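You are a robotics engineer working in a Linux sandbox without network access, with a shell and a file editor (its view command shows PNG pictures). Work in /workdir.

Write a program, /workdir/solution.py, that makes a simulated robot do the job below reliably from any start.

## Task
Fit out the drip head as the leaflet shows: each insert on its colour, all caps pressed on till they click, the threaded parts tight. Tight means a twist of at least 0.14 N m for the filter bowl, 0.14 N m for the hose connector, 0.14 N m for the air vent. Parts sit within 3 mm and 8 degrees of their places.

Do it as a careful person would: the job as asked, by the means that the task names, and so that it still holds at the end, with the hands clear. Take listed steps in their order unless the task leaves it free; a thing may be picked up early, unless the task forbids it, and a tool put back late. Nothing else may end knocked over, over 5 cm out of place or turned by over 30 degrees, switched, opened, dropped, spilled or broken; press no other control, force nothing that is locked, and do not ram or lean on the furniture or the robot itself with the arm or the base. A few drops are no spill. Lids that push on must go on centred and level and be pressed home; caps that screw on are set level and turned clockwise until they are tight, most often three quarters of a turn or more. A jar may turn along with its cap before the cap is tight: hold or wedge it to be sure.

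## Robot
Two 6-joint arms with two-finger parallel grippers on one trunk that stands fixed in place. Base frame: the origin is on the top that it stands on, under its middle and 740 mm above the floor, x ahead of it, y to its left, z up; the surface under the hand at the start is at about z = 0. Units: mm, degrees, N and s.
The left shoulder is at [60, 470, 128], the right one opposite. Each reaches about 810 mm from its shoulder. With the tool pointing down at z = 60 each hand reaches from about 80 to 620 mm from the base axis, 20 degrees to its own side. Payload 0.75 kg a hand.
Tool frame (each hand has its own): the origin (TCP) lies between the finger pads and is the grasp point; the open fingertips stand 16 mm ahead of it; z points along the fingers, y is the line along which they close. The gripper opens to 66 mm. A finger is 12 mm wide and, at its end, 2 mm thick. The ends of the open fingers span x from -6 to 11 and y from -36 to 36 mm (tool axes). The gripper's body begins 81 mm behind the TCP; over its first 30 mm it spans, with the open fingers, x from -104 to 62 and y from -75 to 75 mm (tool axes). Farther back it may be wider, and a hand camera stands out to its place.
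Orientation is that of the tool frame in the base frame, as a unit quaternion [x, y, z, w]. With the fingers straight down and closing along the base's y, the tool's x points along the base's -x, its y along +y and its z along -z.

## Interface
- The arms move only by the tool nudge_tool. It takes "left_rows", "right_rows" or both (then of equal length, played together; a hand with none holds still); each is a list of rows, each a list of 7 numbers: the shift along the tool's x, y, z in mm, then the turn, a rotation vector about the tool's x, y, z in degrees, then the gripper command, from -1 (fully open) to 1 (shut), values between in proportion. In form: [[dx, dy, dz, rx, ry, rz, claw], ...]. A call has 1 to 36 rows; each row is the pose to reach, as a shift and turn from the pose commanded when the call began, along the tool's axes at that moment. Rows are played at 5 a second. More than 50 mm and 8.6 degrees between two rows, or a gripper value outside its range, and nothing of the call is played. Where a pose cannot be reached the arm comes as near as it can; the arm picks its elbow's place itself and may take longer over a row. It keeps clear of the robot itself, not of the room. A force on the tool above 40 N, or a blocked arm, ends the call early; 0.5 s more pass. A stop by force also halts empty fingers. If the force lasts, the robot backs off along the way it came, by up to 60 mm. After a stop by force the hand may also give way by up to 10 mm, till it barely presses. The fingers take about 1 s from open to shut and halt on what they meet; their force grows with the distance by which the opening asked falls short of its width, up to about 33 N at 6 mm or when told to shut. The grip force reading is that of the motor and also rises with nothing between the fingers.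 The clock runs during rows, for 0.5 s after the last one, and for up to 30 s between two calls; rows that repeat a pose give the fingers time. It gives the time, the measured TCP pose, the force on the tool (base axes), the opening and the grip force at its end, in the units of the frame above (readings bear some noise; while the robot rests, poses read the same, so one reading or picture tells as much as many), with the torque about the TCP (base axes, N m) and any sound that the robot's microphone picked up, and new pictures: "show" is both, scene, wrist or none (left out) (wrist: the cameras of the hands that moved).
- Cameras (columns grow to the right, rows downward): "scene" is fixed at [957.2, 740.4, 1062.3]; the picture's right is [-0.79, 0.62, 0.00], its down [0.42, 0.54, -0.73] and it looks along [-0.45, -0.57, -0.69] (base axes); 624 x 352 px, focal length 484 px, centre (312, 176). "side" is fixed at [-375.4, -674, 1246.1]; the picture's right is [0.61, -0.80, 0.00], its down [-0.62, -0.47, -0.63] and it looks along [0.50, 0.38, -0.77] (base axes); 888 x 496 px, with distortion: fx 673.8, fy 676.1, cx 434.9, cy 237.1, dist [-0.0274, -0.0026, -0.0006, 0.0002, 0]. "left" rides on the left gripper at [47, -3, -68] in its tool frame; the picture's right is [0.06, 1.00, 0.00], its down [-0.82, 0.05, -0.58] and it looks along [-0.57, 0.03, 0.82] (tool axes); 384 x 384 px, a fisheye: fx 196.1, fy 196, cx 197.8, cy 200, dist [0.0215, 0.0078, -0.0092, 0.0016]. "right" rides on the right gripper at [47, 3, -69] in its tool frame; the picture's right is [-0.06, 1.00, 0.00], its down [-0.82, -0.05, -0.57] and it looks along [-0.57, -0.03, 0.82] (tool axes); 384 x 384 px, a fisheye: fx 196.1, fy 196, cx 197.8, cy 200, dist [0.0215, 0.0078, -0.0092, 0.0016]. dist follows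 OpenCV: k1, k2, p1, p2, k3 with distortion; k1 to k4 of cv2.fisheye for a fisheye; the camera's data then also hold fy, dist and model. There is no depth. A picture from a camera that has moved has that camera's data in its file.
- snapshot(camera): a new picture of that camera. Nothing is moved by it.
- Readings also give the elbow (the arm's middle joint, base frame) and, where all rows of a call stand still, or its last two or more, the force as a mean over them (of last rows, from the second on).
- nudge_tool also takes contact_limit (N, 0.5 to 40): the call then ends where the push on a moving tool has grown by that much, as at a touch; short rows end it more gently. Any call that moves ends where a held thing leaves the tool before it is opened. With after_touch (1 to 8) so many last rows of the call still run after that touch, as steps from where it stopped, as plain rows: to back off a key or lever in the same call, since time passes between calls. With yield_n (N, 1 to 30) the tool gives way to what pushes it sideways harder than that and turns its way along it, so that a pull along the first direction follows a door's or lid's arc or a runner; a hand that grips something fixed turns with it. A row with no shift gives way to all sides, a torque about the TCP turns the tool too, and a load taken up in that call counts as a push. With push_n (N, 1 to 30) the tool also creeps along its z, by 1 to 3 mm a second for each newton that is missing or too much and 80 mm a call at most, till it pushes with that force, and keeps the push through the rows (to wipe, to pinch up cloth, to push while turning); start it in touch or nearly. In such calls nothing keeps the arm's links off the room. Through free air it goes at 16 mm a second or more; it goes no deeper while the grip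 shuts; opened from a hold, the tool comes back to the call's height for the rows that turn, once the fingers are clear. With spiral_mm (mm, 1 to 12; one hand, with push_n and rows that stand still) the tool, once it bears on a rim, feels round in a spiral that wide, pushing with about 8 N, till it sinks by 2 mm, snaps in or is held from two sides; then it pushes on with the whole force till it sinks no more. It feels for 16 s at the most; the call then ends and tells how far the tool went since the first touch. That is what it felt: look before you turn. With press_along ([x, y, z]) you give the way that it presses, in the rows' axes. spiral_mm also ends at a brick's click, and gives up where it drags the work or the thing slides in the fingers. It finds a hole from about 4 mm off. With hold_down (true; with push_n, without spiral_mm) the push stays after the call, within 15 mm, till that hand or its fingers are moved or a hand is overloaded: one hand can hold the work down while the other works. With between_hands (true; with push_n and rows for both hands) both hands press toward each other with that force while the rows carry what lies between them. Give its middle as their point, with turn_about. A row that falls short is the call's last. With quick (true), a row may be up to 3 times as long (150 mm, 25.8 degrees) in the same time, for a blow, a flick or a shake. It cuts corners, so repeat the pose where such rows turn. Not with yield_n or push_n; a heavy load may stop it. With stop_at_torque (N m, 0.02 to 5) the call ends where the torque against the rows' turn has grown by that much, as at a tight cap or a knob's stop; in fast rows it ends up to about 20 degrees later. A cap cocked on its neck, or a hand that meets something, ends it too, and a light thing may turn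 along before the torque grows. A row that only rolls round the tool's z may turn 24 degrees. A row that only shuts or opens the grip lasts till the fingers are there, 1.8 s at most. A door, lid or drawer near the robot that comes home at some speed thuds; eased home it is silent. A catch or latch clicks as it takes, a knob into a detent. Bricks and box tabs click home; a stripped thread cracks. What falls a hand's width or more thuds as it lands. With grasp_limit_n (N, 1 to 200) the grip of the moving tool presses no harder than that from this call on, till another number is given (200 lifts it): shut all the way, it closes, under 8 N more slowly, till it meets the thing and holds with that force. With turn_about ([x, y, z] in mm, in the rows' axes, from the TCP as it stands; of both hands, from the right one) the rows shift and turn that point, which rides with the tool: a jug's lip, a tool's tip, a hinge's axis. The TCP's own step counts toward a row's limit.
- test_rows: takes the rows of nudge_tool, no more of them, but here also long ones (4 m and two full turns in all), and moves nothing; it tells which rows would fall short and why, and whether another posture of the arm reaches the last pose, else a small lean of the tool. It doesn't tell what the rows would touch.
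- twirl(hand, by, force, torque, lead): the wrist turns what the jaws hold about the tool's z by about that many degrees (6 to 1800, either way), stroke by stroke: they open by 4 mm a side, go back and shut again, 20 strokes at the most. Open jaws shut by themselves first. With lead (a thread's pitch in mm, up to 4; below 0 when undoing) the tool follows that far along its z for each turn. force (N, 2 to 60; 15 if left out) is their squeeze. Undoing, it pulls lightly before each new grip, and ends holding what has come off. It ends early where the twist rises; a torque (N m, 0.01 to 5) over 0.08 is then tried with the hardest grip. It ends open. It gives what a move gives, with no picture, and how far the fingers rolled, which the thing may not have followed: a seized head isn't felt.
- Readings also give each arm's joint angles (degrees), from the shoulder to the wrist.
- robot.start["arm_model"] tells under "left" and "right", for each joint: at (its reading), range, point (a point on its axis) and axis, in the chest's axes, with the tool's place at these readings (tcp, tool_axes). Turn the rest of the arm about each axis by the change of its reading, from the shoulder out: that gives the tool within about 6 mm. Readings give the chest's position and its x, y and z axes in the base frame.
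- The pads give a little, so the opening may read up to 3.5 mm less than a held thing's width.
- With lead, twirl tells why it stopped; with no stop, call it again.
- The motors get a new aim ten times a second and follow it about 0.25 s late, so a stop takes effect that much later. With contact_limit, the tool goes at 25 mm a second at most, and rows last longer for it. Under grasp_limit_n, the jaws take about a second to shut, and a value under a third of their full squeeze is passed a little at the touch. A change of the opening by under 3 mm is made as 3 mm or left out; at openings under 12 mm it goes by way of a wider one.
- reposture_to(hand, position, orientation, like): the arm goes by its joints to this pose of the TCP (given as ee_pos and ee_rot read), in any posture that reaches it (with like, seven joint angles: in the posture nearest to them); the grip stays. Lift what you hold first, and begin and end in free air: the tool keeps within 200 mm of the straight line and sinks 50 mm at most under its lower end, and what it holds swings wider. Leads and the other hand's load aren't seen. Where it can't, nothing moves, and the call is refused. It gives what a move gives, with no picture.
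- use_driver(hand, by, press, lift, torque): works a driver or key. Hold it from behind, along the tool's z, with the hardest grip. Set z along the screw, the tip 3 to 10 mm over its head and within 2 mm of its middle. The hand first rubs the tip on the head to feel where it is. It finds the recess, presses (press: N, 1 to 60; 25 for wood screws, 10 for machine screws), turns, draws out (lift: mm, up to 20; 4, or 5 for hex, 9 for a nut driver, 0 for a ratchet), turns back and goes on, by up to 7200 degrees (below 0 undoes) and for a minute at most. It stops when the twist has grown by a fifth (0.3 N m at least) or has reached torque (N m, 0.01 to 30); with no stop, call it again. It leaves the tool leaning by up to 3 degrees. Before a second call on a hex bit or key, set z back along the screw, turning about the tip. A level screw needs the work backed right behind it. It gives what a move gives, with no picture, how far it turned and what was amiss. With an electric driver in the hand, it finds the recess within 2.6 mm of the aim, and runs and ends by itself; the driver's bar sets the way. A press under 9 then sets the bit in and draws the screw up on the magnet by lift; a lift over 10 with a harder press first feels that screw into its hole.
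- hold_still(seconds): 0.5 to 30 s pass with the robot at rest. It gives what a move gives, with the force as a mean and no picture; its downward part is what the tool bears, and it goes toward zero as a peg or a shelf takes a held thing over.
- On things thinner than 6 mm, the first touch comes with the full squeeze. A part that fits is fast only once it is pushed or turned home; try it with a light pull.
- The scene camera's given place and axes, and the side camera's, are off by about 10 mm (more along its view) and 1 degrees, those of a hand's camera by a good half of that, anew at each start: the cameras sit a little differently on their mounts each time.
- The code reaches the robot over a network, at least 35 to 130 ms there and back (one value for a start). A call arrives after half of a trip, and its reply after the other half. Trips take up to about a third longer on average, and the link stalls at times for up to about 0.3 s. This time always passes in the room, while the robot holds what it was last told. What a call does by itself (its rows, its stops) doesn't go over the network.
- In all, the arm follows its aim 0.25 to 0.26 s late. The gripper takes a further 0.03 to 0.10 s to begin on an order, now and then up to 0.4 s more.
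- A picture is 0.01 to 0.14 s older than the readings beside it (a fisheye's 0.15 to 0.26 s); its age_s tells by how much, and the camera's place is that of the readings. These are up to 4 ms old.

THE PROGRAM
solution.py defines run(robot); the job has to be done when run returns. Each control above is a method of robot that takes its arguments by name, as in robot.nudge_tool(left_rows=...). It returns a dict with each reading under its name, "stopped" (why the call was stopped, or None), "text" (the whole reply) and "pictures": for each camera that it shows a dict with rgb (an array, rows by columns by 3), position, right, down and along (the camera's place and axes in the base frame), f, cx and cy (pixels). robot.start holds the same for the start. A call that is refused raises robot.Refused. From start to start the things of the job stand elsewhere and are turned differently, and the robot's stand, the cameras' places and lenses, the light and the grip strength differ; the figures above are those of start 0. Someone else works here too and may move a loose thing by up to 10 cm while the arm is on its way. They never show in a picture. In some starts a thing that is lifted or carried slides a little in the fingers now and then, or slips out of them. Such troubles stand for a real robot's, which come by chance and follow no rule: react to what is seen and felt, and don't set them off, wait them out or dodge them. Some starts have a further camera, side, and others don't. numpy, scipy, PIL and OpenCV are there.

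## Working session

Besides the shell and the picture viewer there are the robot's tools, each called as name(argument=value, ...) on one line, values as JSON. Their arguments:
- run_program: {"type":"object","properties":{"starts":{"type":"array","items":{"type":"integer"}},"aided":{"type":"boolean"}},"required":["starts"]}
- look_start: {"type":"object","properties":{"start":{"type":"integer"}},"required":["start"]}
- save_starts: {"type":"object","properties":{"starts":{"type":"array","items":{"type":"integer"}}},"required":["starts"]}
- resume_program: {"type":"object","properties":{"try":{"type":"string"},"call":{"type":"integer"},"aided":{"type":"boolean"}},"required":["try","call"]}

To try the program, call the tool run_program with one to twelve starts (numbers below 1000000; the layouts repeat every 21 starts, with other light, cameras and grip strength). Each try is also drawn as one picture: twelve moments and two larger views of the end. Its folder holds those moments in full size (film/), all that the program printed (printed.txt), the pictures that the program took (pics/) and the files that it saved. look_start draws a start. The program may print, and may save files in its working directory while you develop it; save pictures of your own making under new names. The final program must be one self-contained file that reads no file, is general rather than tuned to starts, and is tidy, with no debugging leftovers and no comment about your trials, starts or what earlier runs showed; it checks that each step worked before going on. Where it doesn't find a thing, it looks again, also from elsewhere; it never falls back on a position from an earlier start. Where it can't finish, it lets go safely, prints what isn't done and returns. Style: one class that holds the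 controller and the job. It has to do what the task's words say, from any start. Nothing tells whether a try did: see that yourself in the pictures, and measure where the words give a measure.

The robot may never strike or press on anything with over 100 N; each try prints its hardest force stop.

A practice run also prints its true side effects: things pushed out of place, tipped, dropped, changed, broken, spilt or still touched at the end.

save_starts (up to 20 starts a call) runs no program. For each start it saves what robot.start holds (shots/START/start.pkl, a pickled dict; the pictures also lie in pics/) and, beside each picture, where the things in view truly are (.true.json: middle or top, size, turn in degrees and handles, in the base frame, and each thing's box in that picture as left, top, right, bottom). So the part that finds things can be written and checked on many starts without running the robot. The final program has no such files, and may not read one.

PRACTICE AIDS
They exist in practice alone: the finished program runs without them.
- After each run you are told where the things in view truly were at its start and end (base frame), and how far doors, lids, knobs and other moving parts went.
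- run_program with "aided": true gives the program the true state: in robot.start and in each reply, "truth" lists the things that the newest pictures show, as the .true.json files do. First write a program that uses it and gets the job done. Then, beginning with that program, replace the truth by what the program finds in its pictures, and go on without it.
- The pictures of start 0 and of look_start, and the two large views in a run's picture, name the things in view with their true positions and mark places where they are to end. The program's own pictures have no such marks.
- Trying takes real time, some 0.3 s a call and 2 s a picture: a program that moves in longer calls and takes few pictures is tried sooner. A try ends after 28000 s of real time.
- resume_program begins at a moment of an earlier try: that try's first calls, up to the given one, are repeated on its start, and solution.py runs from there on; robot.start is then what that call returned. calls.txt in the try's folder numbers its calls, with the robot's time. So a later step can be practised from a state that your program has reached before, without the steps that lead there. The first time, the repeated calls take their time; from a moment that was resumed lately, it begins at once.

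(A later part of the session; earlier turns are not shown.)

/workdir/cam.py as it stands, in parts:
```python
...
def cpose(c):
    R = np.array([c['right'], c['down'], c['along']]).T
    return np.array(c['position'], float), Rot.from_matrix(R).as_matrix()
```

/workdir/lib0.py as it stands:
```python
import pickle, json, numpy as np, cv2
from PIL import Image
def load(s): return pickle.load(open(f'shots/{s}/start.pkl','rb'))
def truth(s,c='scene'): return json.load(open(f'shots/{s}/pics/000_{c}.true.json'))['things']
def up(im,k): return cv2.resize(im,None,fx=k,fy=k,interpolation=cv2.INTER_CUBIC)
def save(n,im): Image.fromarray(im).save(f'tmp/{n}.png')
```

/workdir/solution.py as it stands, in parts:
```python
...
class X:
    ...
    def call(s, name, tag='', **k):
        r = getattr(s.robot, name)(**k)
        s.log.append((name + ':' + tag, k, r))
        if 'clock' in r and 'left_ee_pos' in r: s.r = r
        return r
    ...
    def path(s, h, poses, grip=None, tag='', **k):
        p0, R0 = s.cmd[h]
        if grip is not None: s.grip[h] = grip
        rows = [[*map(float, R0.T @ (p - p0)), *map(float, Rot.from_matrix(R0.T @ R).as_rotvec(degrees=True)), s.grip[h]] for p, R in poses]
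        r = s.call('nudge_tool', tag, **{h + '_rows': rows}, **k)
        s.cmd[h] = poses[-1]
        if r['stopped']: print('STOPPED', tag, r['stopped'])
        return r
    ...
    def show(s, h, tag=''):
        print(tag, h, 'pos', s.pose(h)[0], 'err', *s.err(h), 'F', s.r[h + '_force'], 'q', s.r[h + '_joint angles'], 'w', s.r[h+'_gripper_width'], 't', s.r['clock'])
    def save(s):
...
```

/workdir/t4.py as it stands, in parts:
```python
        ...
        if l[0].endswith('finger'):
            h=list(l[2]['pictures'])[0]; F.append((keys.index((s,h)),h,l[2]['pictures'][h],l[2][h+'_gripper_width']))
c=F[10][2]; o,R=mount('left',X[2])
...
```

```bash
cd /workdir
mkdir -p src; cat > src/a_head.py <<'E'
"""Fits out the drip head: inserts, clear caps, blanking caps, filter screen, bowl, connector and vent.

The hand cameras do all the measuring. The drip head serves as the calibration target for the arms' joint
offsets, the fingers as that for the cameras' mounts. Poses are 4 x 4 matrices; units are mm and degrees.
"""
from types import SimpleNamespace as Record

import cv2
import numpy as np
from scipy.optimize import least_squares
from scipy.spatial.transform import Rotation

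HANDS = ("left", "right")
UP = np.array([0.0, 0.0, 1.0])

# The arms: shoulder places, link offsets, joint limits kept by the planner, and the joints' friction play.
SHOULDER = {"left": np.array([60.0, 470.0, 128.0]), "right": np.array([60.0, -470.0, 128.0])}
JOINT_SIGN = {"left": np.array([-1, 1, 1, -1, 1, -1]), "right": np.ones(6)}
LINKS = np.array([[0, 0, 0], [59.55, 0, 300], [0, 0, 300], [0, 0, 0], [0, 0, 0], [0, 0, 199.8]])
JOINT_LOW = np.array([-150, -90, 26, -120, 12, -165])
JOINT_HIGH = np.array([150, 64, 170, 120, 121, 165])
JOINT_PLAY = np.array([0.08, 0.75, 0.45, 0.1, 0.25, 0.18])
FULL_OPENING = 66.0

# A finger's outline as its hand's camera sees it: (from, to, samples), y counted from the half opening.
FINGER_EDGES = [((14.6, 15.18, -15.53), (8.5, 1.85, 14.5), 20),
                ((7.3, 0.25, 14.16), (2.8, 0.24, 13.57), 6),
                ((-3.0, 0.48, 8.6), (-24.1, 6.5, -50.1), 30)]
FINGER_SHADE = [[(8.5, 0.2, 15.5), (0, 0.2, 14), (-33, 9, -76), (-20, 30, -95), (20, 70, -85), (28, 70, -62),
                 (22, 31, -51)],
                [(27, 12, -42), (27, 50, -42), (32, 50, -75), (10, 12, -75)]]
TIP_X, TIP_Z = 4.0, 15.0

# Colours as they look once the table's wood has been balanced to WOOD.
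WOOD = np.array([225.0, 172.0, 100.0])
COLOURS = {"board": (205, 150, 90), "grey": (128, 122, 116), "thread": (95, 90, 85), "dark": (60, 55, 50),
           "red": (205, 55, 45), "blue": (50, 90, 170), "yellow": (225, 185, 45), "clear": (185, 175, 150),
           "orange": (215, 100, 35), "green": (55, 135, 55), "mesh": (150, 100, 50)}

# The drip head in its own frame: origin on the table under the middle of the outlets, y toward the filter.
OUTLETS = [(x, y, colour) for x, row in ((-28, ("dark", "blue", "red", "yellow")), (28, ("yellow", "dark", "blue", "red")))
           for y, colour in zip((-75, -25, 25, 75), row)]
SOCKET, STUDS = (0, 143.2), {"connector": (-34, 208.7), "vent": (34, 208.7)}
HEAD_CYLINDERS = ([(x, y, r, z0, z1, c) for x, y, colour in OUTLETS
                   for r, z0, z1, c in ((18.5, 38, 39.1, colour), (13.3, 39.1, 46.1, "dark"), (9.7, 46.1, 55.6, "dark"))]
                  + [(*SOCKET, 27.9, 12, 38, "grey"), (*SOCKET, 20.4, 38, 48.9, "thread"), (*SOCKET, 5.8, 48.9, 66, "thread")]
                  + [(*stud, 8.8, 36.7, 50, "grey") for stud in STUDS.values()])
HEAD_BOXES = [((-59.7, -101.5, 12), (59.7, 103.4, 38)), ((-50.1, 194.1, 12), (50.1, 223.5, 36.7)),
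              ((-9, 100, 16), (9, 200, 34))]

# The loose parts as stacks of cylinders (radius, from, to, colour), upright on the table.
SHAPES = {"red": [(6, 0, 34, "red")], "blue": [(6, 0, 34, "blue")], "yellow": [(6, 0, 34, "yellow")],
          "cap": [(13.5, 0, 34, "clear")],
          "blank": [(13.5, 0, 16, "dark")],
          "screen": [(14.5, 0, 5, "red"), (13.5, 5, 50, "mesh"), (14.5, 50, 55, "red")],
          "bowl": [(27, 0, 14, "dark"), (24, 14, 66, "dark")],
          "connector": [(14, 0, 18, "orange"), (7, 18, 42, "orange")],
          "vent": [(14, 0, 28, "green"), (10, 28, 38, "green")]}


E
cat > src/b_math.py <<'E'
def turn(rotvec):
    """Rotation matrix of a rotation vector in degrees."""
    return Rotation.from_rotvec(rotvec, degrees=True).as_matrix()


def rotvec(matrix):
    return Rotation.from_matrix(matrix).as_rotvec(degrees=True)


def pose(position=(0, 0, 0), axes=np.eye(3)):
    position, axes = np.asarray(position, float), np.asarray(axes, float)
    out = np.zeros(np.broadcast_shapes(position.shape[:-1], axes.shape[:-2]) + (4, 4))
    out[..., :3, :3], out[..., :3, 3], out[..., 3, 3] = axes, position, 1
    return out


def step(vector):
    """The pose that a shift and a rotation vector, six numbers in all, stand for."""
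    vector = np.asarray(vector, float)
    return pose(vector[..., :3], turn(vector[..., 3:]))


def unstep(matrix):
    return np.concatenate([matrix[..., :3, 3], rotvec(matrix[..., :3, :3])], -1)


def shifted(matrix, shift):
    return pose(matrix[..., :3, 3] + shift, matrix[..., :3, :3])


def carry(matrix, points):
    return np.asarray(points, float) @ matrix[:3, :3].T + matrix[:3, 3]


def unit(vectors):
    return vectors / (np.linalg.norm(vectors, axis=-1, keepdims=True) + 1e-9)


def angle_between(a, b):
    return np.degrees(np.arccos(np.clip(np.sum(unit(a) * unit(b), -1), -1, 1)))


def axis_turn(axis, degrees):
    """Rotation matrices about y (axis 1) or z (axis 2)."""
    c, s = np.cos(np.radians(degrees)), np.sin(np.radians(degrees))
    i, j = (axis + 1) % 3, (axis + 2) % 3
    out = np.zeros(np.shape(degrees) + (3, 3))
    out[..., axis, axis], out[..., i, i], out[..., j, j], out[..., j, i], out[..., i, j] = 1, c, c, s, -s
    return out


def forward(hand, joints):
    """Tool poses at these joint angles."""
    position, axes = SHOULDER[hand], np.eye(3)
    for k, axis in enumerate((2, 1, 1, 2, 1, 2)):
        axes = axes @ axis_turn(axis, joints[..., k])
        position = position + axes @ LINKS[k]
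    return pose(position, axes)


def inverse(hand, tool):
    """Elbow-up joint angles for these tool poses; out of reach, the arm comes out straight."""
    axes = tool[..., :3, :3]
    wrist = tool[..., :3, 3] - LINKS[5, 2] * axes[..., 2] - SHOULDER[hand]
    upper, fore, crank = np.linalg.norm(LINKS[1]), LINKS[2, 2], np.arctan2(LINKS[1, 0], LINKS[1, 2])
    bend = np.arccos(np.clip((np.sum(wrist ** 2, -1) - upper ** 2 - fore ** 2) / (2 * upper * fore), -1, 1))
    lean = (np.arctan2(np.hypot(wrist[..., 0], wrist[..., 1]), wrist[..., 2])
            - np.arctan2(fore * np.sin(bend), upper + fore * np.cos(bend)))
    waist = np.arctan2(wrist[..., 1], wrist[..., 0])
    rest = np.swapaxes(axis_turn(2, np.degrees(waist)) @ axis_turn(1, np.degrees(lean + bend)), -1, -2) @ axes
    return np.degrees(np.stack([waist, lean - crank, bend + crank, np.arctan2(rest[..., 1, 2], rest[..., 0, 2]),
                                np.arccos(np.clip(rest[..., 2, 2], -1, 1)),
                                np.arctan2(rest[..., 2, 1], -rest[..., 2, 0])], -1))


def joint_margin(hand, tool):
    joints = inverse(hand, tool)
    return np.minimum(joints - JOINT_LOW, JOINT_HIGH - joints).min(-1)


def hand_axes(heading, pitch=0.0):
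    """Tool axes with the camera looking toward the heading, and the fingers pitched that way from straight down."""
    return axis_turn(2, heading) @ axis_turn(1, 180 - np.asarray(pitch, float))


def bearing(hand, point):
    return np.degrees(np.arctan2(point[1] - SHOULDER[hand][1], point[0] - SHOULDER[hand][0]))


def project(lens, points):
    """Pixels of points given in the frame of a fisheye camera."""
    off_axis = np.hypot(points[..., 0], points[..., 1]) + 1e-9
    theta = np.arctan2(off_axis, points[..., 2])
    scale = theta * np.polyval([*lens["dist"][::-1], 1], theta ** 2) / off_axis
    return points[..., :2] * scale[..., None] * (lens["f"], lens["fy"]) + (lens["cx"], lens["cy"])


def unproject(lens, pixels):
    flat = (np.asarray(pixels, float) - (lens["cx"], lens["cy"])) / (lens["f"], lens["fy"])
    bent = np.linalg.norm(flat, axis=-1, keepdims=True) + 1e-9
    theta = bent
    for _ in range(4):
        theta = bent / np.polyval([*lens["dist"][::-1], 1], theta ** 2)
    return np.concatenate([flat / bent * np.sin(theta), np.cos(theta)], -1)


def sample(image, pixels):
    """Bilinear values of an image; zero outside it."""
    flat = np.asarray(pixels, np.float32).reshape(-1, 2)
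    padded = np.pad(flat, ((0, 1024 - len(flat) % 1024), (0, 0))).reshape(-1, 1024, 2)
    values = cv2.remap(image, padded, None, cv2.INTER_LINEAR).reshape(-1, *image.shape[2:])
    return values[:len(flat)].reshape(pixels.shape[:-1] + image.shape[2:])


def cast(eye, rays, cylinders, boxes=()):
    """Distance, index (-1 for none) and whether it is an end face, of the first solid that each ray meets."""
    solids = np.array([c[:5] for c in cylinders], float)
    rays = np.where(np.abs(rays) < 1e-9, 1e-9, rays)
    offset = eye[:2] - solids[:, :2]
    a, b = np.sum(rays[:, :2] ** 2, 1)[:, None], rays[:, :2] @ offset.T
    root = b * b - a * (np.sum(offset ** 2, 1) - solids[:, 2] ** 2)
    wall_in, wall_out = ((-b + s * np.sqrt(np.maximum(root, 0))) / a for s in (-1, 1))
    low, high = ((solids[:, k] - eye[2]) / rays[:, 2:] for k in (3, 4))
    enter = np.maximum(wall_in, np.minimum(low, high))
    met = (root > 0) & (enter > 0) & (enter < np.minimum(wall_out, np.maximum(low, high)))
    distances, ends = [np.where(met, enter, np.inf)], [enter > wall_in]
    for corners in boxes:
        planes = (np.array(corners)[:, None] - eye) / rays
        enter = planes.min(0).max(1, keepdims=True)
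        distances.append(np.where((enter > 0) & (enter < planes.max(0).min(1, keepdims=True)), enter, np.inf))
        ends.append(planes.min(0)[:, 2:] == enter)
    distances, rows = np.hstack(distances), np.arange(len(rays))
    first = distances.argmin(1)
    nearest = distances[rows, first]
    return nearest, np.where(np.isfinite(nearest), first, -1), np.hstack(ends)[rows, first] | np.isinf(nearest)


def edge_points(eye, cylinders, boxes=(), spacing=2.5):
    """Points, tangents and owners' indices along the rims and the sides of solids as seen from the eye."""
    groups = []
    for k, (x, y, radius, z0, z1, _) in enumerate(cylinders):
        around = np.linspace(0, 2 * np.pi, max(20, int(6.3 * radius / spacing)), endpoint=False)
        spokes = np.c_[np.cos(around), np.sin(around), 0 * around]
        groups += [(radius * spokes + (x, y, z), np.cross(UP, spokes), k) for z in ((z0, z1) if z1 - z0 > 2 else (z1,))]
        graze = np.arccos(min(1, radius / np.hypot(eye[0] - x, eye[1] - y)))
        heights = np.arange(z0 + spacing / 2, z1 - 1, spacing)[:, None] * UP
        for side in np.arctan2(eye[1] - y, eye[0] - x) + np.array([-graze, graze]):
            groups.append((heights + (x + radius * np.cos(side), y + radius * np.sin(side), 0), 0 * heights + UP, k))
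    for k, corners in enumerate(boxes):
        rounding = 2.0
        inner = np.array(corners) + [[rounding], [-rounding]]
        for along, side, level in np.ndindex(2, 2, 2):
            run = np.arange(inner[0, along] + 2, inner[1, along] - 2, 1.8 * spacing)
            points, tangents = np.zeros((2, len(run), 3))
            points[:, along], points[:, 1 - along], points[:, 2] = run, inner[side, 1 - along], inner[level, 2]
            tangents[:, along] = 1
            out = unit(np.cross(points - eye, tangents))
            out *= np.sign(out[:, 1 - along] * (side - 0.5) + out[:, 2] * (level - 0.5))[:, None]
            groups.append((points + rounding * out, tangents, len(cylinders) + k))
    return (np.vstack([g[0] for g in groups]), np.vstack([g[1] for g in groups]),
            np.concatenate([np.full(len(g[0]), g[2]) for g in groups]))


def image_normals(lens, body, points, tangents):
    """Pixels of a body's edge points, and the unit normals of its edges there; the body's pose is in the camera's frame."""
    pixels = project(lens, carry(body, points))
    along = unit(project(lens, carry(body, points + 0.1 * tangents)) - pixels)
    return pixels, along[:, ::-1] * (-1, 1)


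def find_steps(image, pixels, normals, contrasts, reach):
    """Offsets along the normals, and weights, of the nearby colour steps most like the expected contrasts."""
    offsets = np.arange(-reach - 1.5, reach + 1.6, 0.5)
    size = np.linalg.norm(contrasts, axis=1)
    profiles = np.sum(sample(image, pixels[:, None] + offsets[:, None] * normals[:, None]) * unit(contrasts)[:, None], 2)
    slopes, offsets = profiles[:, 4:] - profiles[:, :-4], offsets[2:-2]
    best = (slopes * np.exp(-0.5 * (offsets / reach) ** 2))[:, 1:-1].argmax(1) + 1
    before, peak, after = (slopes[np.arange(len(best)), best + k] for k in (-1, 0, 1))
    found = (peak >= before) & (peak >= after) & (peak > np.maximum(0.2 * size, 5))
    return (offsets[best] + 0.25 * (before - after) / np.minimum(before - 2 * peak + after, -1e-6),
            found * np.clip(peak / 30, 0, 1))


def track(view, body, edges, spread, reaches, pivot=np.eye(4)):
    """Moves a body (posed in the camera's frame) till its edges lie on those of the picture.

    edges(body) gives points, pixels, normals and contrasts. The spread is how far the first pose may be off, as a
    step in the pivot frame, which is given in the body's.
    """
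    prior, moved = np.diag(1 / np.asarray(spread, float) ** 2), np.zeros(6)
    before, after = body @ pivot, np.linalg.inv(pivot)
    information, share, count = np.zeros((6, 6)), 0.0, 0
    for reach in reaches:
        points, pixels, normals, contrasts = edges(before @ step(moved) @ after)
        if len(points) < 8:
            return Record(pose=body, information=np.zeros((6, 6)), share=0.0, count=0, moved=0 * moved)
        offsets, strength = find_steps(view.image, pixels, normals, contrasts, reach)
        goals, points = pixels + offsets[:, None] * normals, carry(after, points)
        for _ in range(3):
            trials = before @ step(moved + np.vstack([np.zeros(6), 0.01 * np.eye(6)]))
            misses = np.array([np.sum((project(view.lens, carry(t, points)) - goals) * normals, 1) for t in trials])
            slopes = (misses[1:] - misses[0]) / 0.01
            weights = strength / (1 + (misses[0] / (reach / 4)) ** 2) / (reach / 2) ** 2
            information = (slopes * weights) @ slopes.T
            moved = moved - np.linalg.solve(information + prior, slopes @ (weights * misses[0]) + prior @ moved)
        fitting = (strength > 0) & (np.abs(misses[0]) < 0.8)
        share, count = fitting.mean(), int(fitting.sum())
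    return Record(pose=before @ step(moved) @ after, information=information, share=share, count=count, moved=moved)


def placed(shape, x=0.0, y=0.0, z=0.0):
    """A part's cylinders with its foot at this point."""
    return [(x, y, radius, z + z0, z + z1, colour) for radius, z0, z1, colour in shape]


E
cat > src/c_core.py <<'E'
class DripHeadJob:
    """The controller of both arms and the job that they do."""

    class Setback(Exception):
        """A step did not work out; it may be tried again."""

    def __init__(self, robot):
        self.robot = robot
        self.reading = robot.start
        self.arms = {hand: self.new_arm(hand) for hand in HANDS}
        self.head = None
        self.sightings = []
        self.fitted = []
        self.parts = []

    def new_arm(self, hand):
        camera = self.reading["pictures"][hand]
        tool = pose(self.reading[hand + "_ee_pos"], Rotation.from_quat(self.reading[hand + "_ee_rot"]).as_matrix())
        seen = pose(camera["position"], turn(rotvec(np.array([camera["right"], camera["down"], camera["along"]]).T)))
        mount = np.linalg.inv(tool) @ seen
        rays = unproject(camera, np.stack(np.meshgrid(*map(np.arange, camera["rgb"].shape[1::-1])), -1))
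        return Record(given_mount=mount, mount=mount, offsets=np.zeros(6), lag=np.zeros(6), local=np.eye(4),
                      opening=FULL_OPENING, held=None, rays=rays, finger_fits=[])

    # ------------------------------------------------------------------ motion

    def call(self, name, **arguments):
        reply = getattr(self.robot, name)(**arguments)
        if "left_ee_pos" in reply:
            self.reading = reply
        return reply

    def joints(self, hand):
        return np.delete(np.array(self.reading[hand + "_joint angles"], float), 2) * JOINT_SIGN[hand]

    def width(self, hand):
        return self.reading[hand + "_gripper_width"]

    def tool(self, hand):
        """Where the tool truly is: the calibrated arm, corrected by the last look at the head."""
        arm = self.arms[hand]
        return forward(hand, self.joints(hand) + arm.offsets) @ arm.local

    def play(self, hand, poses, opening=None, rest=0, **options):
        """Sends one row for each true pose, leading each joint by its friction play."""
        arm = self.arms[hand]
        if opening is not None:
            arm.opening = float(np.clip(opening, 0, FULL_OPENING))
        now = self.joints(hand)
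        path = inverse(hand, np.array(poses) @ np.linalg.inv(arm.local)) - arm.offsets
        lag, aims = arm.lag, []
        for change, joints in zip(np.diff(path, axis=0, prepend=now[None]), path):
            lag = np.clip(lag + change * np.maximum(JOINT_PLAY / 0.1, 1), -JOINT_PLAY, JOINT_PLAY)
            aims.append(joints + lag)
        aims += aims[-1:] * rest
        rows = unstep(np.linalg.inv(forward(hand, now + arm.lag)) @ forward(hand, np.array(aims)))
        claw = 1 - 2 * arm.opening / FULL_OPENING
        reply = self.call("nudge_tool", **{hand + "_rows": [[*row.tolist(), claw] for row in rows]}, **options)
        arm.lag = np.clip(aims[-1] - self.joints(hand), -JOINT_PLAY, JOINT_PLAY)
        return reply

    def between(self, start, goal, stride, swing=6.5):
        """Poses along the straight way, the start left out."""
        shift, spin = goal[:3, 3] - start[:3, 3], rotvec(goal[:3, :3] @ start[:3, :3].T)
        count = int(max(1, np.ceil(np.linalg.norm(shift) / stride), np.ceil(np.linalg.norm(spin) / swing)))
        return [pose(start[:3, 3] + k / count * shift, turn(k / count * spin) @ start[:3, :3]) for k in range(1, count + 1)]

    def go(self, hand, *goals, stride=38.0, opening=None, look=False):
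        """Moves through the goals in free air; gives the view from the last one if asked to look."""
        poses = [self.tool(hand)]
        for goal in goals:
            poses += self.between(poses[-1], goal, stride)
        return self.follow(hand, poses[1:], opening, look)

    def follow(self, hand, poses, opening=None, look=False):
        batches = [poses[k:k + 32] for k in range(0, len(poses), 32)]
        for batch in batches:
            last = batch is batches[-1]
            options = {"show": "wrist", "rest": 1} if look and last else {}
            reply = self.play(hand, batch, opening, **options)
            if reply["stopped"]:
                raise self.Setback(f"the {hand} hand was stopped: {reply['stopped']}")
            if np.linalg.norm(self.tool(hand)[:3, 3] - batch[-1][:3, 3]) > 35:
                raise self.Setback(f"the {hand} hand fell short of its goal")
        return self.view(hand, reply) if look else None

    def settle(self, hand, goal, within=0.8, tries=3):
        """Corrects the tool's place by the readings till it is this close to the goal, sideways."""
        for _ in range(tries):
            miss = self.tool(hand)[:3, 3] - goal[:3, 3]
            if np.linalg.norm(miss[:2]) < within and abs(miss[2]) < 2.5:
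                break
            self.go(hand, goal)

    def grip(self, hand, opening, rest=0, **options):
        arm = self.arms[hand]
        arm.opening = float(np.clip(opening, 0, FULL_OPENING))
        row = [0.0] * 6 + [1 - 2 * arm.opening / FULL_OPENING]
        return self.call("nudge_tool", **{hand + "_rows": [row] * (1 + rest)}, **options)

    # ------------------------------------------------------------------ pictures

    def snap(self, hand):
        return self.view(hand, self.call("snapshot", camera=hand))

    def view(self, hand, reply):
        """A hand camera's picture, balanced on the table's wood, with the arm's state at that time."""
        arm, lens = self.arms[hand], reply["pictures"][hand]
        image = cv2.GaussianBlur(lens["rgb"].astype(np.float32), (0, 0), 0.5)
        view = Record(hand=hand, lens=lens, image=image, joints=self.joints(hand), width=self.width(hand),
                      camera=self.tool(hand) @ arm.mount)
        view.free = self.past_the_hand(view)
        red, green, blue = image[view.free > 0].T
        woody = (red > 1.1 * green) & (red < 1.6 * green) & (green > 1.15 * blue) & (green < 2.4 * blue) & (red > 90)
        if woody.sum() > 500:
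            image *= (WOOD / np.median(image[view.free > 0][woody], 0)).astype(np.float32)
        return view

    def past_the_hand(self, view):
        """1 where the picture shows something other than the lens's rim or the gripper."""
        arm = self.arms[view.hand]
        shade = ((arm.rays[..., 2] < 0.47) | (arm.rays @ arm.mount[2, :3] < 0.1)).astype(np.uint8)
        for side in (-1, 1):
            for corners in FINGER_SHADE:
                rim = np.concatenate(np.linspace(corners, np.roll(corners, -1, 0), 8, endpoint=False, axis=1))
                rim = (rim + (0, view.width / 2, 0)) * (1, side, 1)
                cv2.fillPoly(shade, [project(view.lens, carry(np.linalg.inv(arm.mount), rim)).round().astype(np.int32)], 1)
        shade[[0, -1]] = shade[:, [0, -1]] = 1
        return 1 - cv2.dilate(shade, np.ones((5, 5), np.uint8)).astype(np.float32)

    # ------------------------------------------------------------------ calibration

    def measure_mount(self, view):
        """Finds where the camera sits on its hand from the outlines of the empty fingers."""
        arm = self.arms[view.hand]
        points = np.vstack([np.linspace(a, b, n) for a, b, n in FINGER_EDGES]) + (0, view.width / 2, 0)
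        tangents = np.vstack([np.tile(unit(np.subtract(b, a)), (n, 1)) for a, b, n in FINGER_EDGES])
        points, tangents = np.vstack([points, points * (1, -1, 1)]), np.vstack([tangents, tangents * (-1, 1, -1)])

        def edges(body):
            return (points, *image_normals(view.lens, body, points, tangents), np.full((len(points), 3), 60.0))

        origin = pose(arm.given_mount[:3, 3])
        guesses = np.stack(np.meshgrid(*(np.arange(-n, n + 1, 3.0) for n in (15, 12, 21))), -1).reshape(-1, 3)
        pixels = project(view.lens, (points - origin[:3, 3] - guesses[:, None]) @ arm.given_mount[:3, :3])
        across, light = 4 * edges(np.linalg.inv(arm.given_mount))[2], np.log(view.image.mean(2) + 30)
        support = np.clip(sample(light, pixels + across) - sample(light, pixels - across), -0.7, 0.7).sum(1)
        guess = shifted(arm.given_mount, guesses[support.argmax()])
        fit = track(view, np.linalg.inv(guess), edges, (6, 6, 6, 0.6, 0.6, 0.6), (6, 4, 3, 2, 2), origin)
        if fit.share < 0.5:
            return False
        arm.finger_fits.append((np.linalg.inv(fit.pose), origin, self.weights(fit.information, 0.15, 0.2)))
        if len(arm.finger_fits) == 1:
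            arm.mount = arm.finger_fits[0][0]
        return True

    @staticmethod
    def weights(information, shift, swing):
        """Whitens the misses of a fitted pose, allowing for this much error of the model as well."""
        spread = np.linalg.inv(information + 1e-4 * np.eye(6)) + np.diag([shift ** 2] * 3 + [swing ** 2] * 3)
        return np.linalg.cholesky(np.linalg.inv(spread)).T

    def head_solids(self):
        return HEAD_CYLINDERS + [c for part in self.fitted for c in placed(SHAPES[part.kind], *part.seat)]

    def head_edges(self, view, body):
        cylinders = self.head_solids()
        eye, axes = np.linalg.inv(body)[:3, 3], body[:3, :3]
        points, tangents, owners = edge_points(eye, HEAD_CYLINDERS, HEAD_BOXES[:2])
        on_box = owners >= len(HEAD_CYLINDERS)
        owners = owners + on_box * (len(cylinders) - len(HEAD_CYLINDERS))
        pixels, normals = image_normals(view.lens, body, points, tangents)
        keep = sample(view.free, pixels) > 0.99
        points, pixels, normals, owners, on_box = (a[keep] for a in (points, pixels, normals, owners, on_box))
        paints = np.array([COLOURS[c[5]] for c in cylinders] + [COLOURS["grey"]] * len(HEAD_BOXES) + [COLOURS["board"]])
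        hits = [cast(eye, unproject(view.lens, pixels + s * normals) @ axes, cylinders, HEAD_BOXES) for s in (-2.2, -0.6, 0.6, 2.2)]
        colours = [paints[index] * np.where(end, 1, 0.72)[:, None] for _, index, end in hits]
        distance = np.linalg.norm(points - eye, axis=1)
        seen = (((hits[1][1] == owners) | (hits[2][1] == owners)) & (np.minimum(hits[1][0], hits[2][0]) > distance - 7)
                & np.all([(h[1] < len(HEAD_CYLINDERS)) | (h[1] >= len(cylinders)) for h in hits], 0))
        plain = np.all(colours[0] == colours[1], 1) & np.all(colours[2] == colours[3], 1)
        contrasts = colours[3] - colours[0]
        size = np.linalg.norm(contrasts, axis=1)
        keep = seen & np.where(on_box, size > 80, plain & (size > 28))
        return points[keep], pixels[keep], normals[keep], contrasts[keep]

    def sight_head(self, view, rough=False):
        """Measures the camera's pose against the head; what the arm's model lacks becomes its local correction."""
        arm = self.arms[view.hand]
        modelled = forward(view.hand, view.joints + arm.offsets)
        body = np.linalg.inv(modelled @ arm.mount) @ self.head
        spread, reaches = ((12, 12, 12, 4, 4, 4), (10, 8, 6, 4, 3, 2, 2)) if rough else ((2, 2, 2, 0.5, 0.5, 0.5), (5, 3, 2))
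        fit = track(view, body, lambda b: self.head_edges(view, b), spread, reaches, np.linalg.inv(body))
        if fit.count < 50 or fit.share < 0.45:
            return None
        view.camera = self.head @ np.linalg.inv(fit.pose)
        arm.local = np.linalg.inv(modelled) @ view.camera @ np.linalg.inv(arm.mount)
        return Record(hand=view.hand, joints=view.joints, head=fit.pose, weights=self.weights(fit.information, 0.6, 0.2),
                      count=fit.count, share=fit.share)

    def calibrate(self):
        """Solves for the head's place, the joint offsets and the cameras' mounts from all sightings."""
        def unpack(x):
            return pose((x[0], x[1], 0), axis_turn(2, x[2])), dict(zip(HANDS, x[3:].reshape(2, 12)))

        def mount(hand, errors):
            given = self.arms[hand].given_mount
            return pose(given[:3, 3] + errors[6:9], turn(errors[9:]) @ given[:3, :3])

        def misses(x):
            head, errors = unpack(x)
            out = []
            for hand, arm in self.arms.items():
                out.append(errors[hand] / (0.7, 0.7, 0.7, 2, 2, 2.5, 6, 6, 9, 0.5, 0.5, 0.5))
                for measured, origin, weights in arm.finger_fits:
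                    out.append(weights @ unstep(np.linalg.inv(origin) @ measured @ np.linalg.inv(mount(hand, errors[hand])) @ origin))
                own = [s for s in self.sightings if s.hand == hand]
                if own:
                    cameras = forward(hand, np.array([s.joints for s in own]) + errors[hand][:6]) @ mount(hand, errors[hand])
                    gaps = unstep(np.linalg.inv(cameras) @ head @ np.linalg.inv([s.head for s in own]))
                    out.append(np.einsum("nij,nj->ni", [s.weights for s in own], gaps).ravel())
            return np.concatenate(out)

        start = [*self.head[:2, 3], rotvec(self.head[:3, :3])[2]]
        for arm in self.arms.values():
            start += [*arm.offsets, *(arm.mount - arm.given_mount)[:3, 3], *rotvec(arm.mount[:3, :3] @ arm.given_mount[:3, :3].T)]
        self.head, errors = unpack(least_squares(misses, start, loss="soft_l1", f_scale=2, max_nfev=12).x)
        for hand, arm in self.arms.items():
            arm.offsets, arm.mount, arm.local = errors[hand][:6], mount(hand, errors[hand]), np.eye(4)

    def spot_head(self, view):
        """The head's rough pose, from its pattern of coloured rings; None if it is not in view."""
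        cell, half = 3.0, 150
        grid = np.stack(np.meshgrid(*[np.arange(-half, half) * cell] * 2, indexing="ij"), -1) + view.camera[:2, 3]
        pixels = project(view.lens, carry(np.linalg.inv(view.camera), np.dstack([grid, np.full(grid.shape[:2], 39.0)])))
        maps = {c: cv2.GaussianBlur(sample(self.likeness(view, c) * view.free, pixels), (0, 0), 2.5)
                for c in ("red", "blue", "yellow", "grey")}
        marks = [(x, y, c) for x, y, c in OUTLETS if c != "dark"] + [(0, y, "grey") for y in (-50, 0, 50)]
        best = (0.0, None)
        for heading in range(0, 360, 4):
            axes = axis_turn(2, heading)
            support = sum(np.minimum(np.roll(maps[c], np.round(-axes[:2, :2] @ (x, y) / cell).astype(int), (0, 1)), 0.2)
                          for x, y, c in marks) + 0.2 * sum(
                np.roll(maps[c], np.round(-axes[:2, :2] @ (x, y) / cell).astype(int), (0, 1)) for x, y, c in marks[:6])
            if support.max() > best[0]:
                best = (support.max(), pose((*grid[np.unravel_index(support.argmax(), support.shape)], 0), axes))
        return best[1] if best[0] > 1.1 else None

    @staticmethod
    def likeness(view, colour):
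        logs = np.log(view.image + 8)
        a, b = logs[..., 0] - logs[..., 1], logs[..., 1] - logs[..., 2]
        green = view.image[..., 1]
        return {"red": (a > 0.55) & (b < 0.5), "blue": b < -0.25, "yellow": (b > 0.85) & (a < 0.28),
                "grey": (abs(a) < 0.15) & (abs(b) < 0.22) & (green > 60) & (green < 190)}[colour].astype(np.float32)

E
cat > build.sh <<'E'
#!/bin/sh
cd /workdir; cat src/[a-y]_*.py > core.py
E
chmod +x build.sh; ./build.sh
cat > offline.py <<'E'
import os; os.environ['OPENBLAS_NUM_THREADS']='1'
import pickle,time
from core import *
from lib0 import save,up,load,truth
np.set_printoptions(precision=2,suppress=True,linewidth=200)
def job(start): return DripHeadJob(Record(start=start))
def viewof(j,h,r):
    if 'left_ee_pos' in r: j.reading=r
    return j.view(h,r)
def gam(im,k=2): return up((255*(np.clip(im,0,255)/255)**.75).astype(np.uint8),k)
def dots(v,px,k=2,col=(0,255,0)):
    for p in px: cv2.circle(v,tuple(((p+.5)*k-.5).round().astype(int)),1,col,-1)
E
cat > t7.py <<'E'
from offline import *
ims=[]
for run in ('004_start1','004_start8','004_start13'):
    L=pickle.load(open(f'runs/{run}/log.pkl','rb')); j=job(L[0][2]); t=time.time()
    for h in HANDS:
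        v=viewof(j,h,L[0][2]); print(j.measure_mount(v),(j.arms[h].mount-j.arms[h].given_mount)[:3,3],end=' ')
        for l in [l for l in L if l[0].endswith('finger') and h in l[2]['pictures']][:3]:
            v=viewof(j,h,l[2]); ok=j.measure_mount(v); print(ok,(j.arms[h].finger_fits[-1][0]-j.arms[h].given_mount)[:3,3],end=' ')
        print()
        im=gam(v.image,1); im[v.free==0]//=2; im[v.free==0,2]+=80; ims.append(im)
    for h in HANDS:
        for n,l in enumerate([l for l in L if l[0].endswith(('over','head')) and h in l[2]['pictures']][:7]):
            v=viewof(j,h,l[2])
            if n==0: j.head=j.spot_head(v); print('spot',unstep(j.head))
            s=j.sight_head(v,n<3)
            if s: print('  ',s.count,round(s.share,2),unstep(j.arms[h].local)); j.sightings.append(s); j.calibrate()
            else: print('  none')
    print(run,unstep(j.head),time.time()-t)
    for a in j.arms.values(): print(a.offsets,(a.mount-a.given_mount)[:3,3],rotvec(a.mount[:3,:3]@a.given_mount[:3,:3].T))
save('a',np.vstack([np.hstack(ims[:3]),np.hstack(ims[3:])]))
E
python3 t7.py
```

```text
True [-6.13  0.57  7.37] True [-6.2   0.47  7.25] True [-6.21  0.47  7.57] True [-5.9   0.36  6.84] 
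True [ 1.21  0.37 -4.27] True [ 1.18  0.3  -4.17] True [ 1.03  0.46 -4.03] True [ 1.38  0.59 -4.94] 
spot [300.88 -57.41   0.     0.     0.    -4.  ]
   403 0.73 [17.41  1.67  0.42 -0.01 -2.05  0.58]
   329 0.72 [ 2.87 -6.78 -0.27 -0.28 -0.28 -0.14]
   439 0.79 [ 1.2  -1.76  0.16  0.34 -0.13  0.22]
   402 0.65 [-2.32  1.28  1.38 -0.39  0.03 -0.13]
   359 0.71 [ 0.14 -0.43 -0.11  0.11 -0.3   0.32]
   295 0.71 [ 0.15 -0.56  0.62 -0.22  0.05 -0.01]
   517 0.75 [-0.4  -0.6   1.1  -0.07  0.11 -0.11]
spot [332.5  -73.91   0.     0.     0.    -4.  ]
   511 0.85 [ 1.67 -8.09  2.32  1.15  1.03  1.22]
   653 0.83 [-1.57  1.   -2.11  0.06  0.19 -0.68]
   509 0.77 [-0.6   0.22  1.94  0.05  0.11  0.14]
   564 0.77 [-0.48  0.42  0.81 -0.07  0.19  0.17]
   476 0.83 [ 0.58 -1.04 -0.48 -0.08 -0.08 -0.1 ]
   565 0.77 [-0.41  0.33  0.5  -0.07  0.18  0.11]
   588 0.8 [ 0.35 -0.41  0.01 -0.   -0.14  0.05]
004_start1 [329.86 -72.79   0.     0.     0.    -0.41] 5.565913915634155
[-1.08  0.17 -0.03  1.34 -2.04 -4.05] [-6.18  0.53  7.31] [-0.18  0.14 -0.23]
[-0.44  0.4  -0.26 -0.67  1.35 -2.97] [ 1.12  0.31 -4.28] [-0.49 -0.04 -0.12]
True [  1.76   3.73 -11.65] True [  1.69   3.72 -11.93] True [  1.9    3.57 -12.27] True [  1.4    3.56 -11.17] 
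True [3.44 0.62 4.06] True [3.46 0.68 4.04] True [3.65 0.67 3.75] True [3.28 0.3  4.41] 
spot [334.16 -67.03   0.     0.     0.   -12.  ]
  none
  none
  none
  none
  none
  none
  none
spot [322.33 -66.8    0.     0.     0.     0.  ]
   543 0.8 [ 5.37  0.43  0.37  1.27  1.13 -2.22]
   494 0.85 [-0.5  -0.3   0.32  0.01  0.35 -0.11]
   519 0.74 [-0.08  0.73  0.54  0.06 -0.01 -0.04]
   461 0.77 [-1.84 -1.65 -0.14  0.3  -0.34 -0.08]
   389 0.8 [-0.95 -0.04  0.77  0.05 -0.18 -0.29]
   355 0.86 [-0.38  0.41  0.11 -0.23  0.19 -0.12]
   593 0.81 [-0.42  0.27 -0.12 -0.1  -0.09  0.07]
004_start8 [325.26 -71.85   0.     0.     0.    -0.41] 2.9214518070220947
[ 0.  0. -0.  0. -0.  0.] [  1.72   3.68 -11.83] [-0.32  0.01  0.23]
[ 0.   -0.06  0.25 -0.57  1.55 -1.82] [3.49 0.49 4.1 ] [-0.46 -0.07  0.52]
True [-3.96  3.16 -3.64] True [-4.04  3.14 -3.72] True [-3.93  3.05 -4.08] True [-4.02  3.23 -3.78] 
True [  2.71   6.68 -15.76] True [  2.57   6.71 -15.86] True [  2.78   6.67 -16.17] True [  2.71   6.69 -15.76] 
spot [ 281.62 -139.12    0.      0.      0.      0.  ]
  none
  none
  none
  none
  none
  none
  none
spot [ 282.07 -163.02    0.      0.      0.      8.  ]
   726 0.8 [-0.18 13.59  0.11  1.44 -1.27 -6.89]
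   104 0.6 [-0.62  4.64 -0.17 -0.51  0.03 -0.07]
   406 0.8 [-3.82 -0.31  2.47  0.04  0.07 -0.29]
   268 0.74 [-0.49 -0.23  0.82  0.07 -0.21 -0.1 ]
   601 0.77 [-1.04 -0.5   0.79  0.09 -0.38 -0.04]
   599 0.77 [ 0.76  0.4   0.26 -0.29  0.16 -0.11]
   167 0.62 [-0.64  0.64 -0.02  0.02  0.05  0.08]
004_start13 [ 284.46 -173.72    0.      0.      0.     -0.83] 3.389854907989502
[-0.  0. -0.  0.  0.  0.] [-3.99  3.21 -3.76] [-0.36  0.01 -0.26]
[ 0.    0.21 -0.18 -2.02 -0.13  1.75] [  2.74   6.63 -15.63] [-0.19 -0.11  0.29]
```

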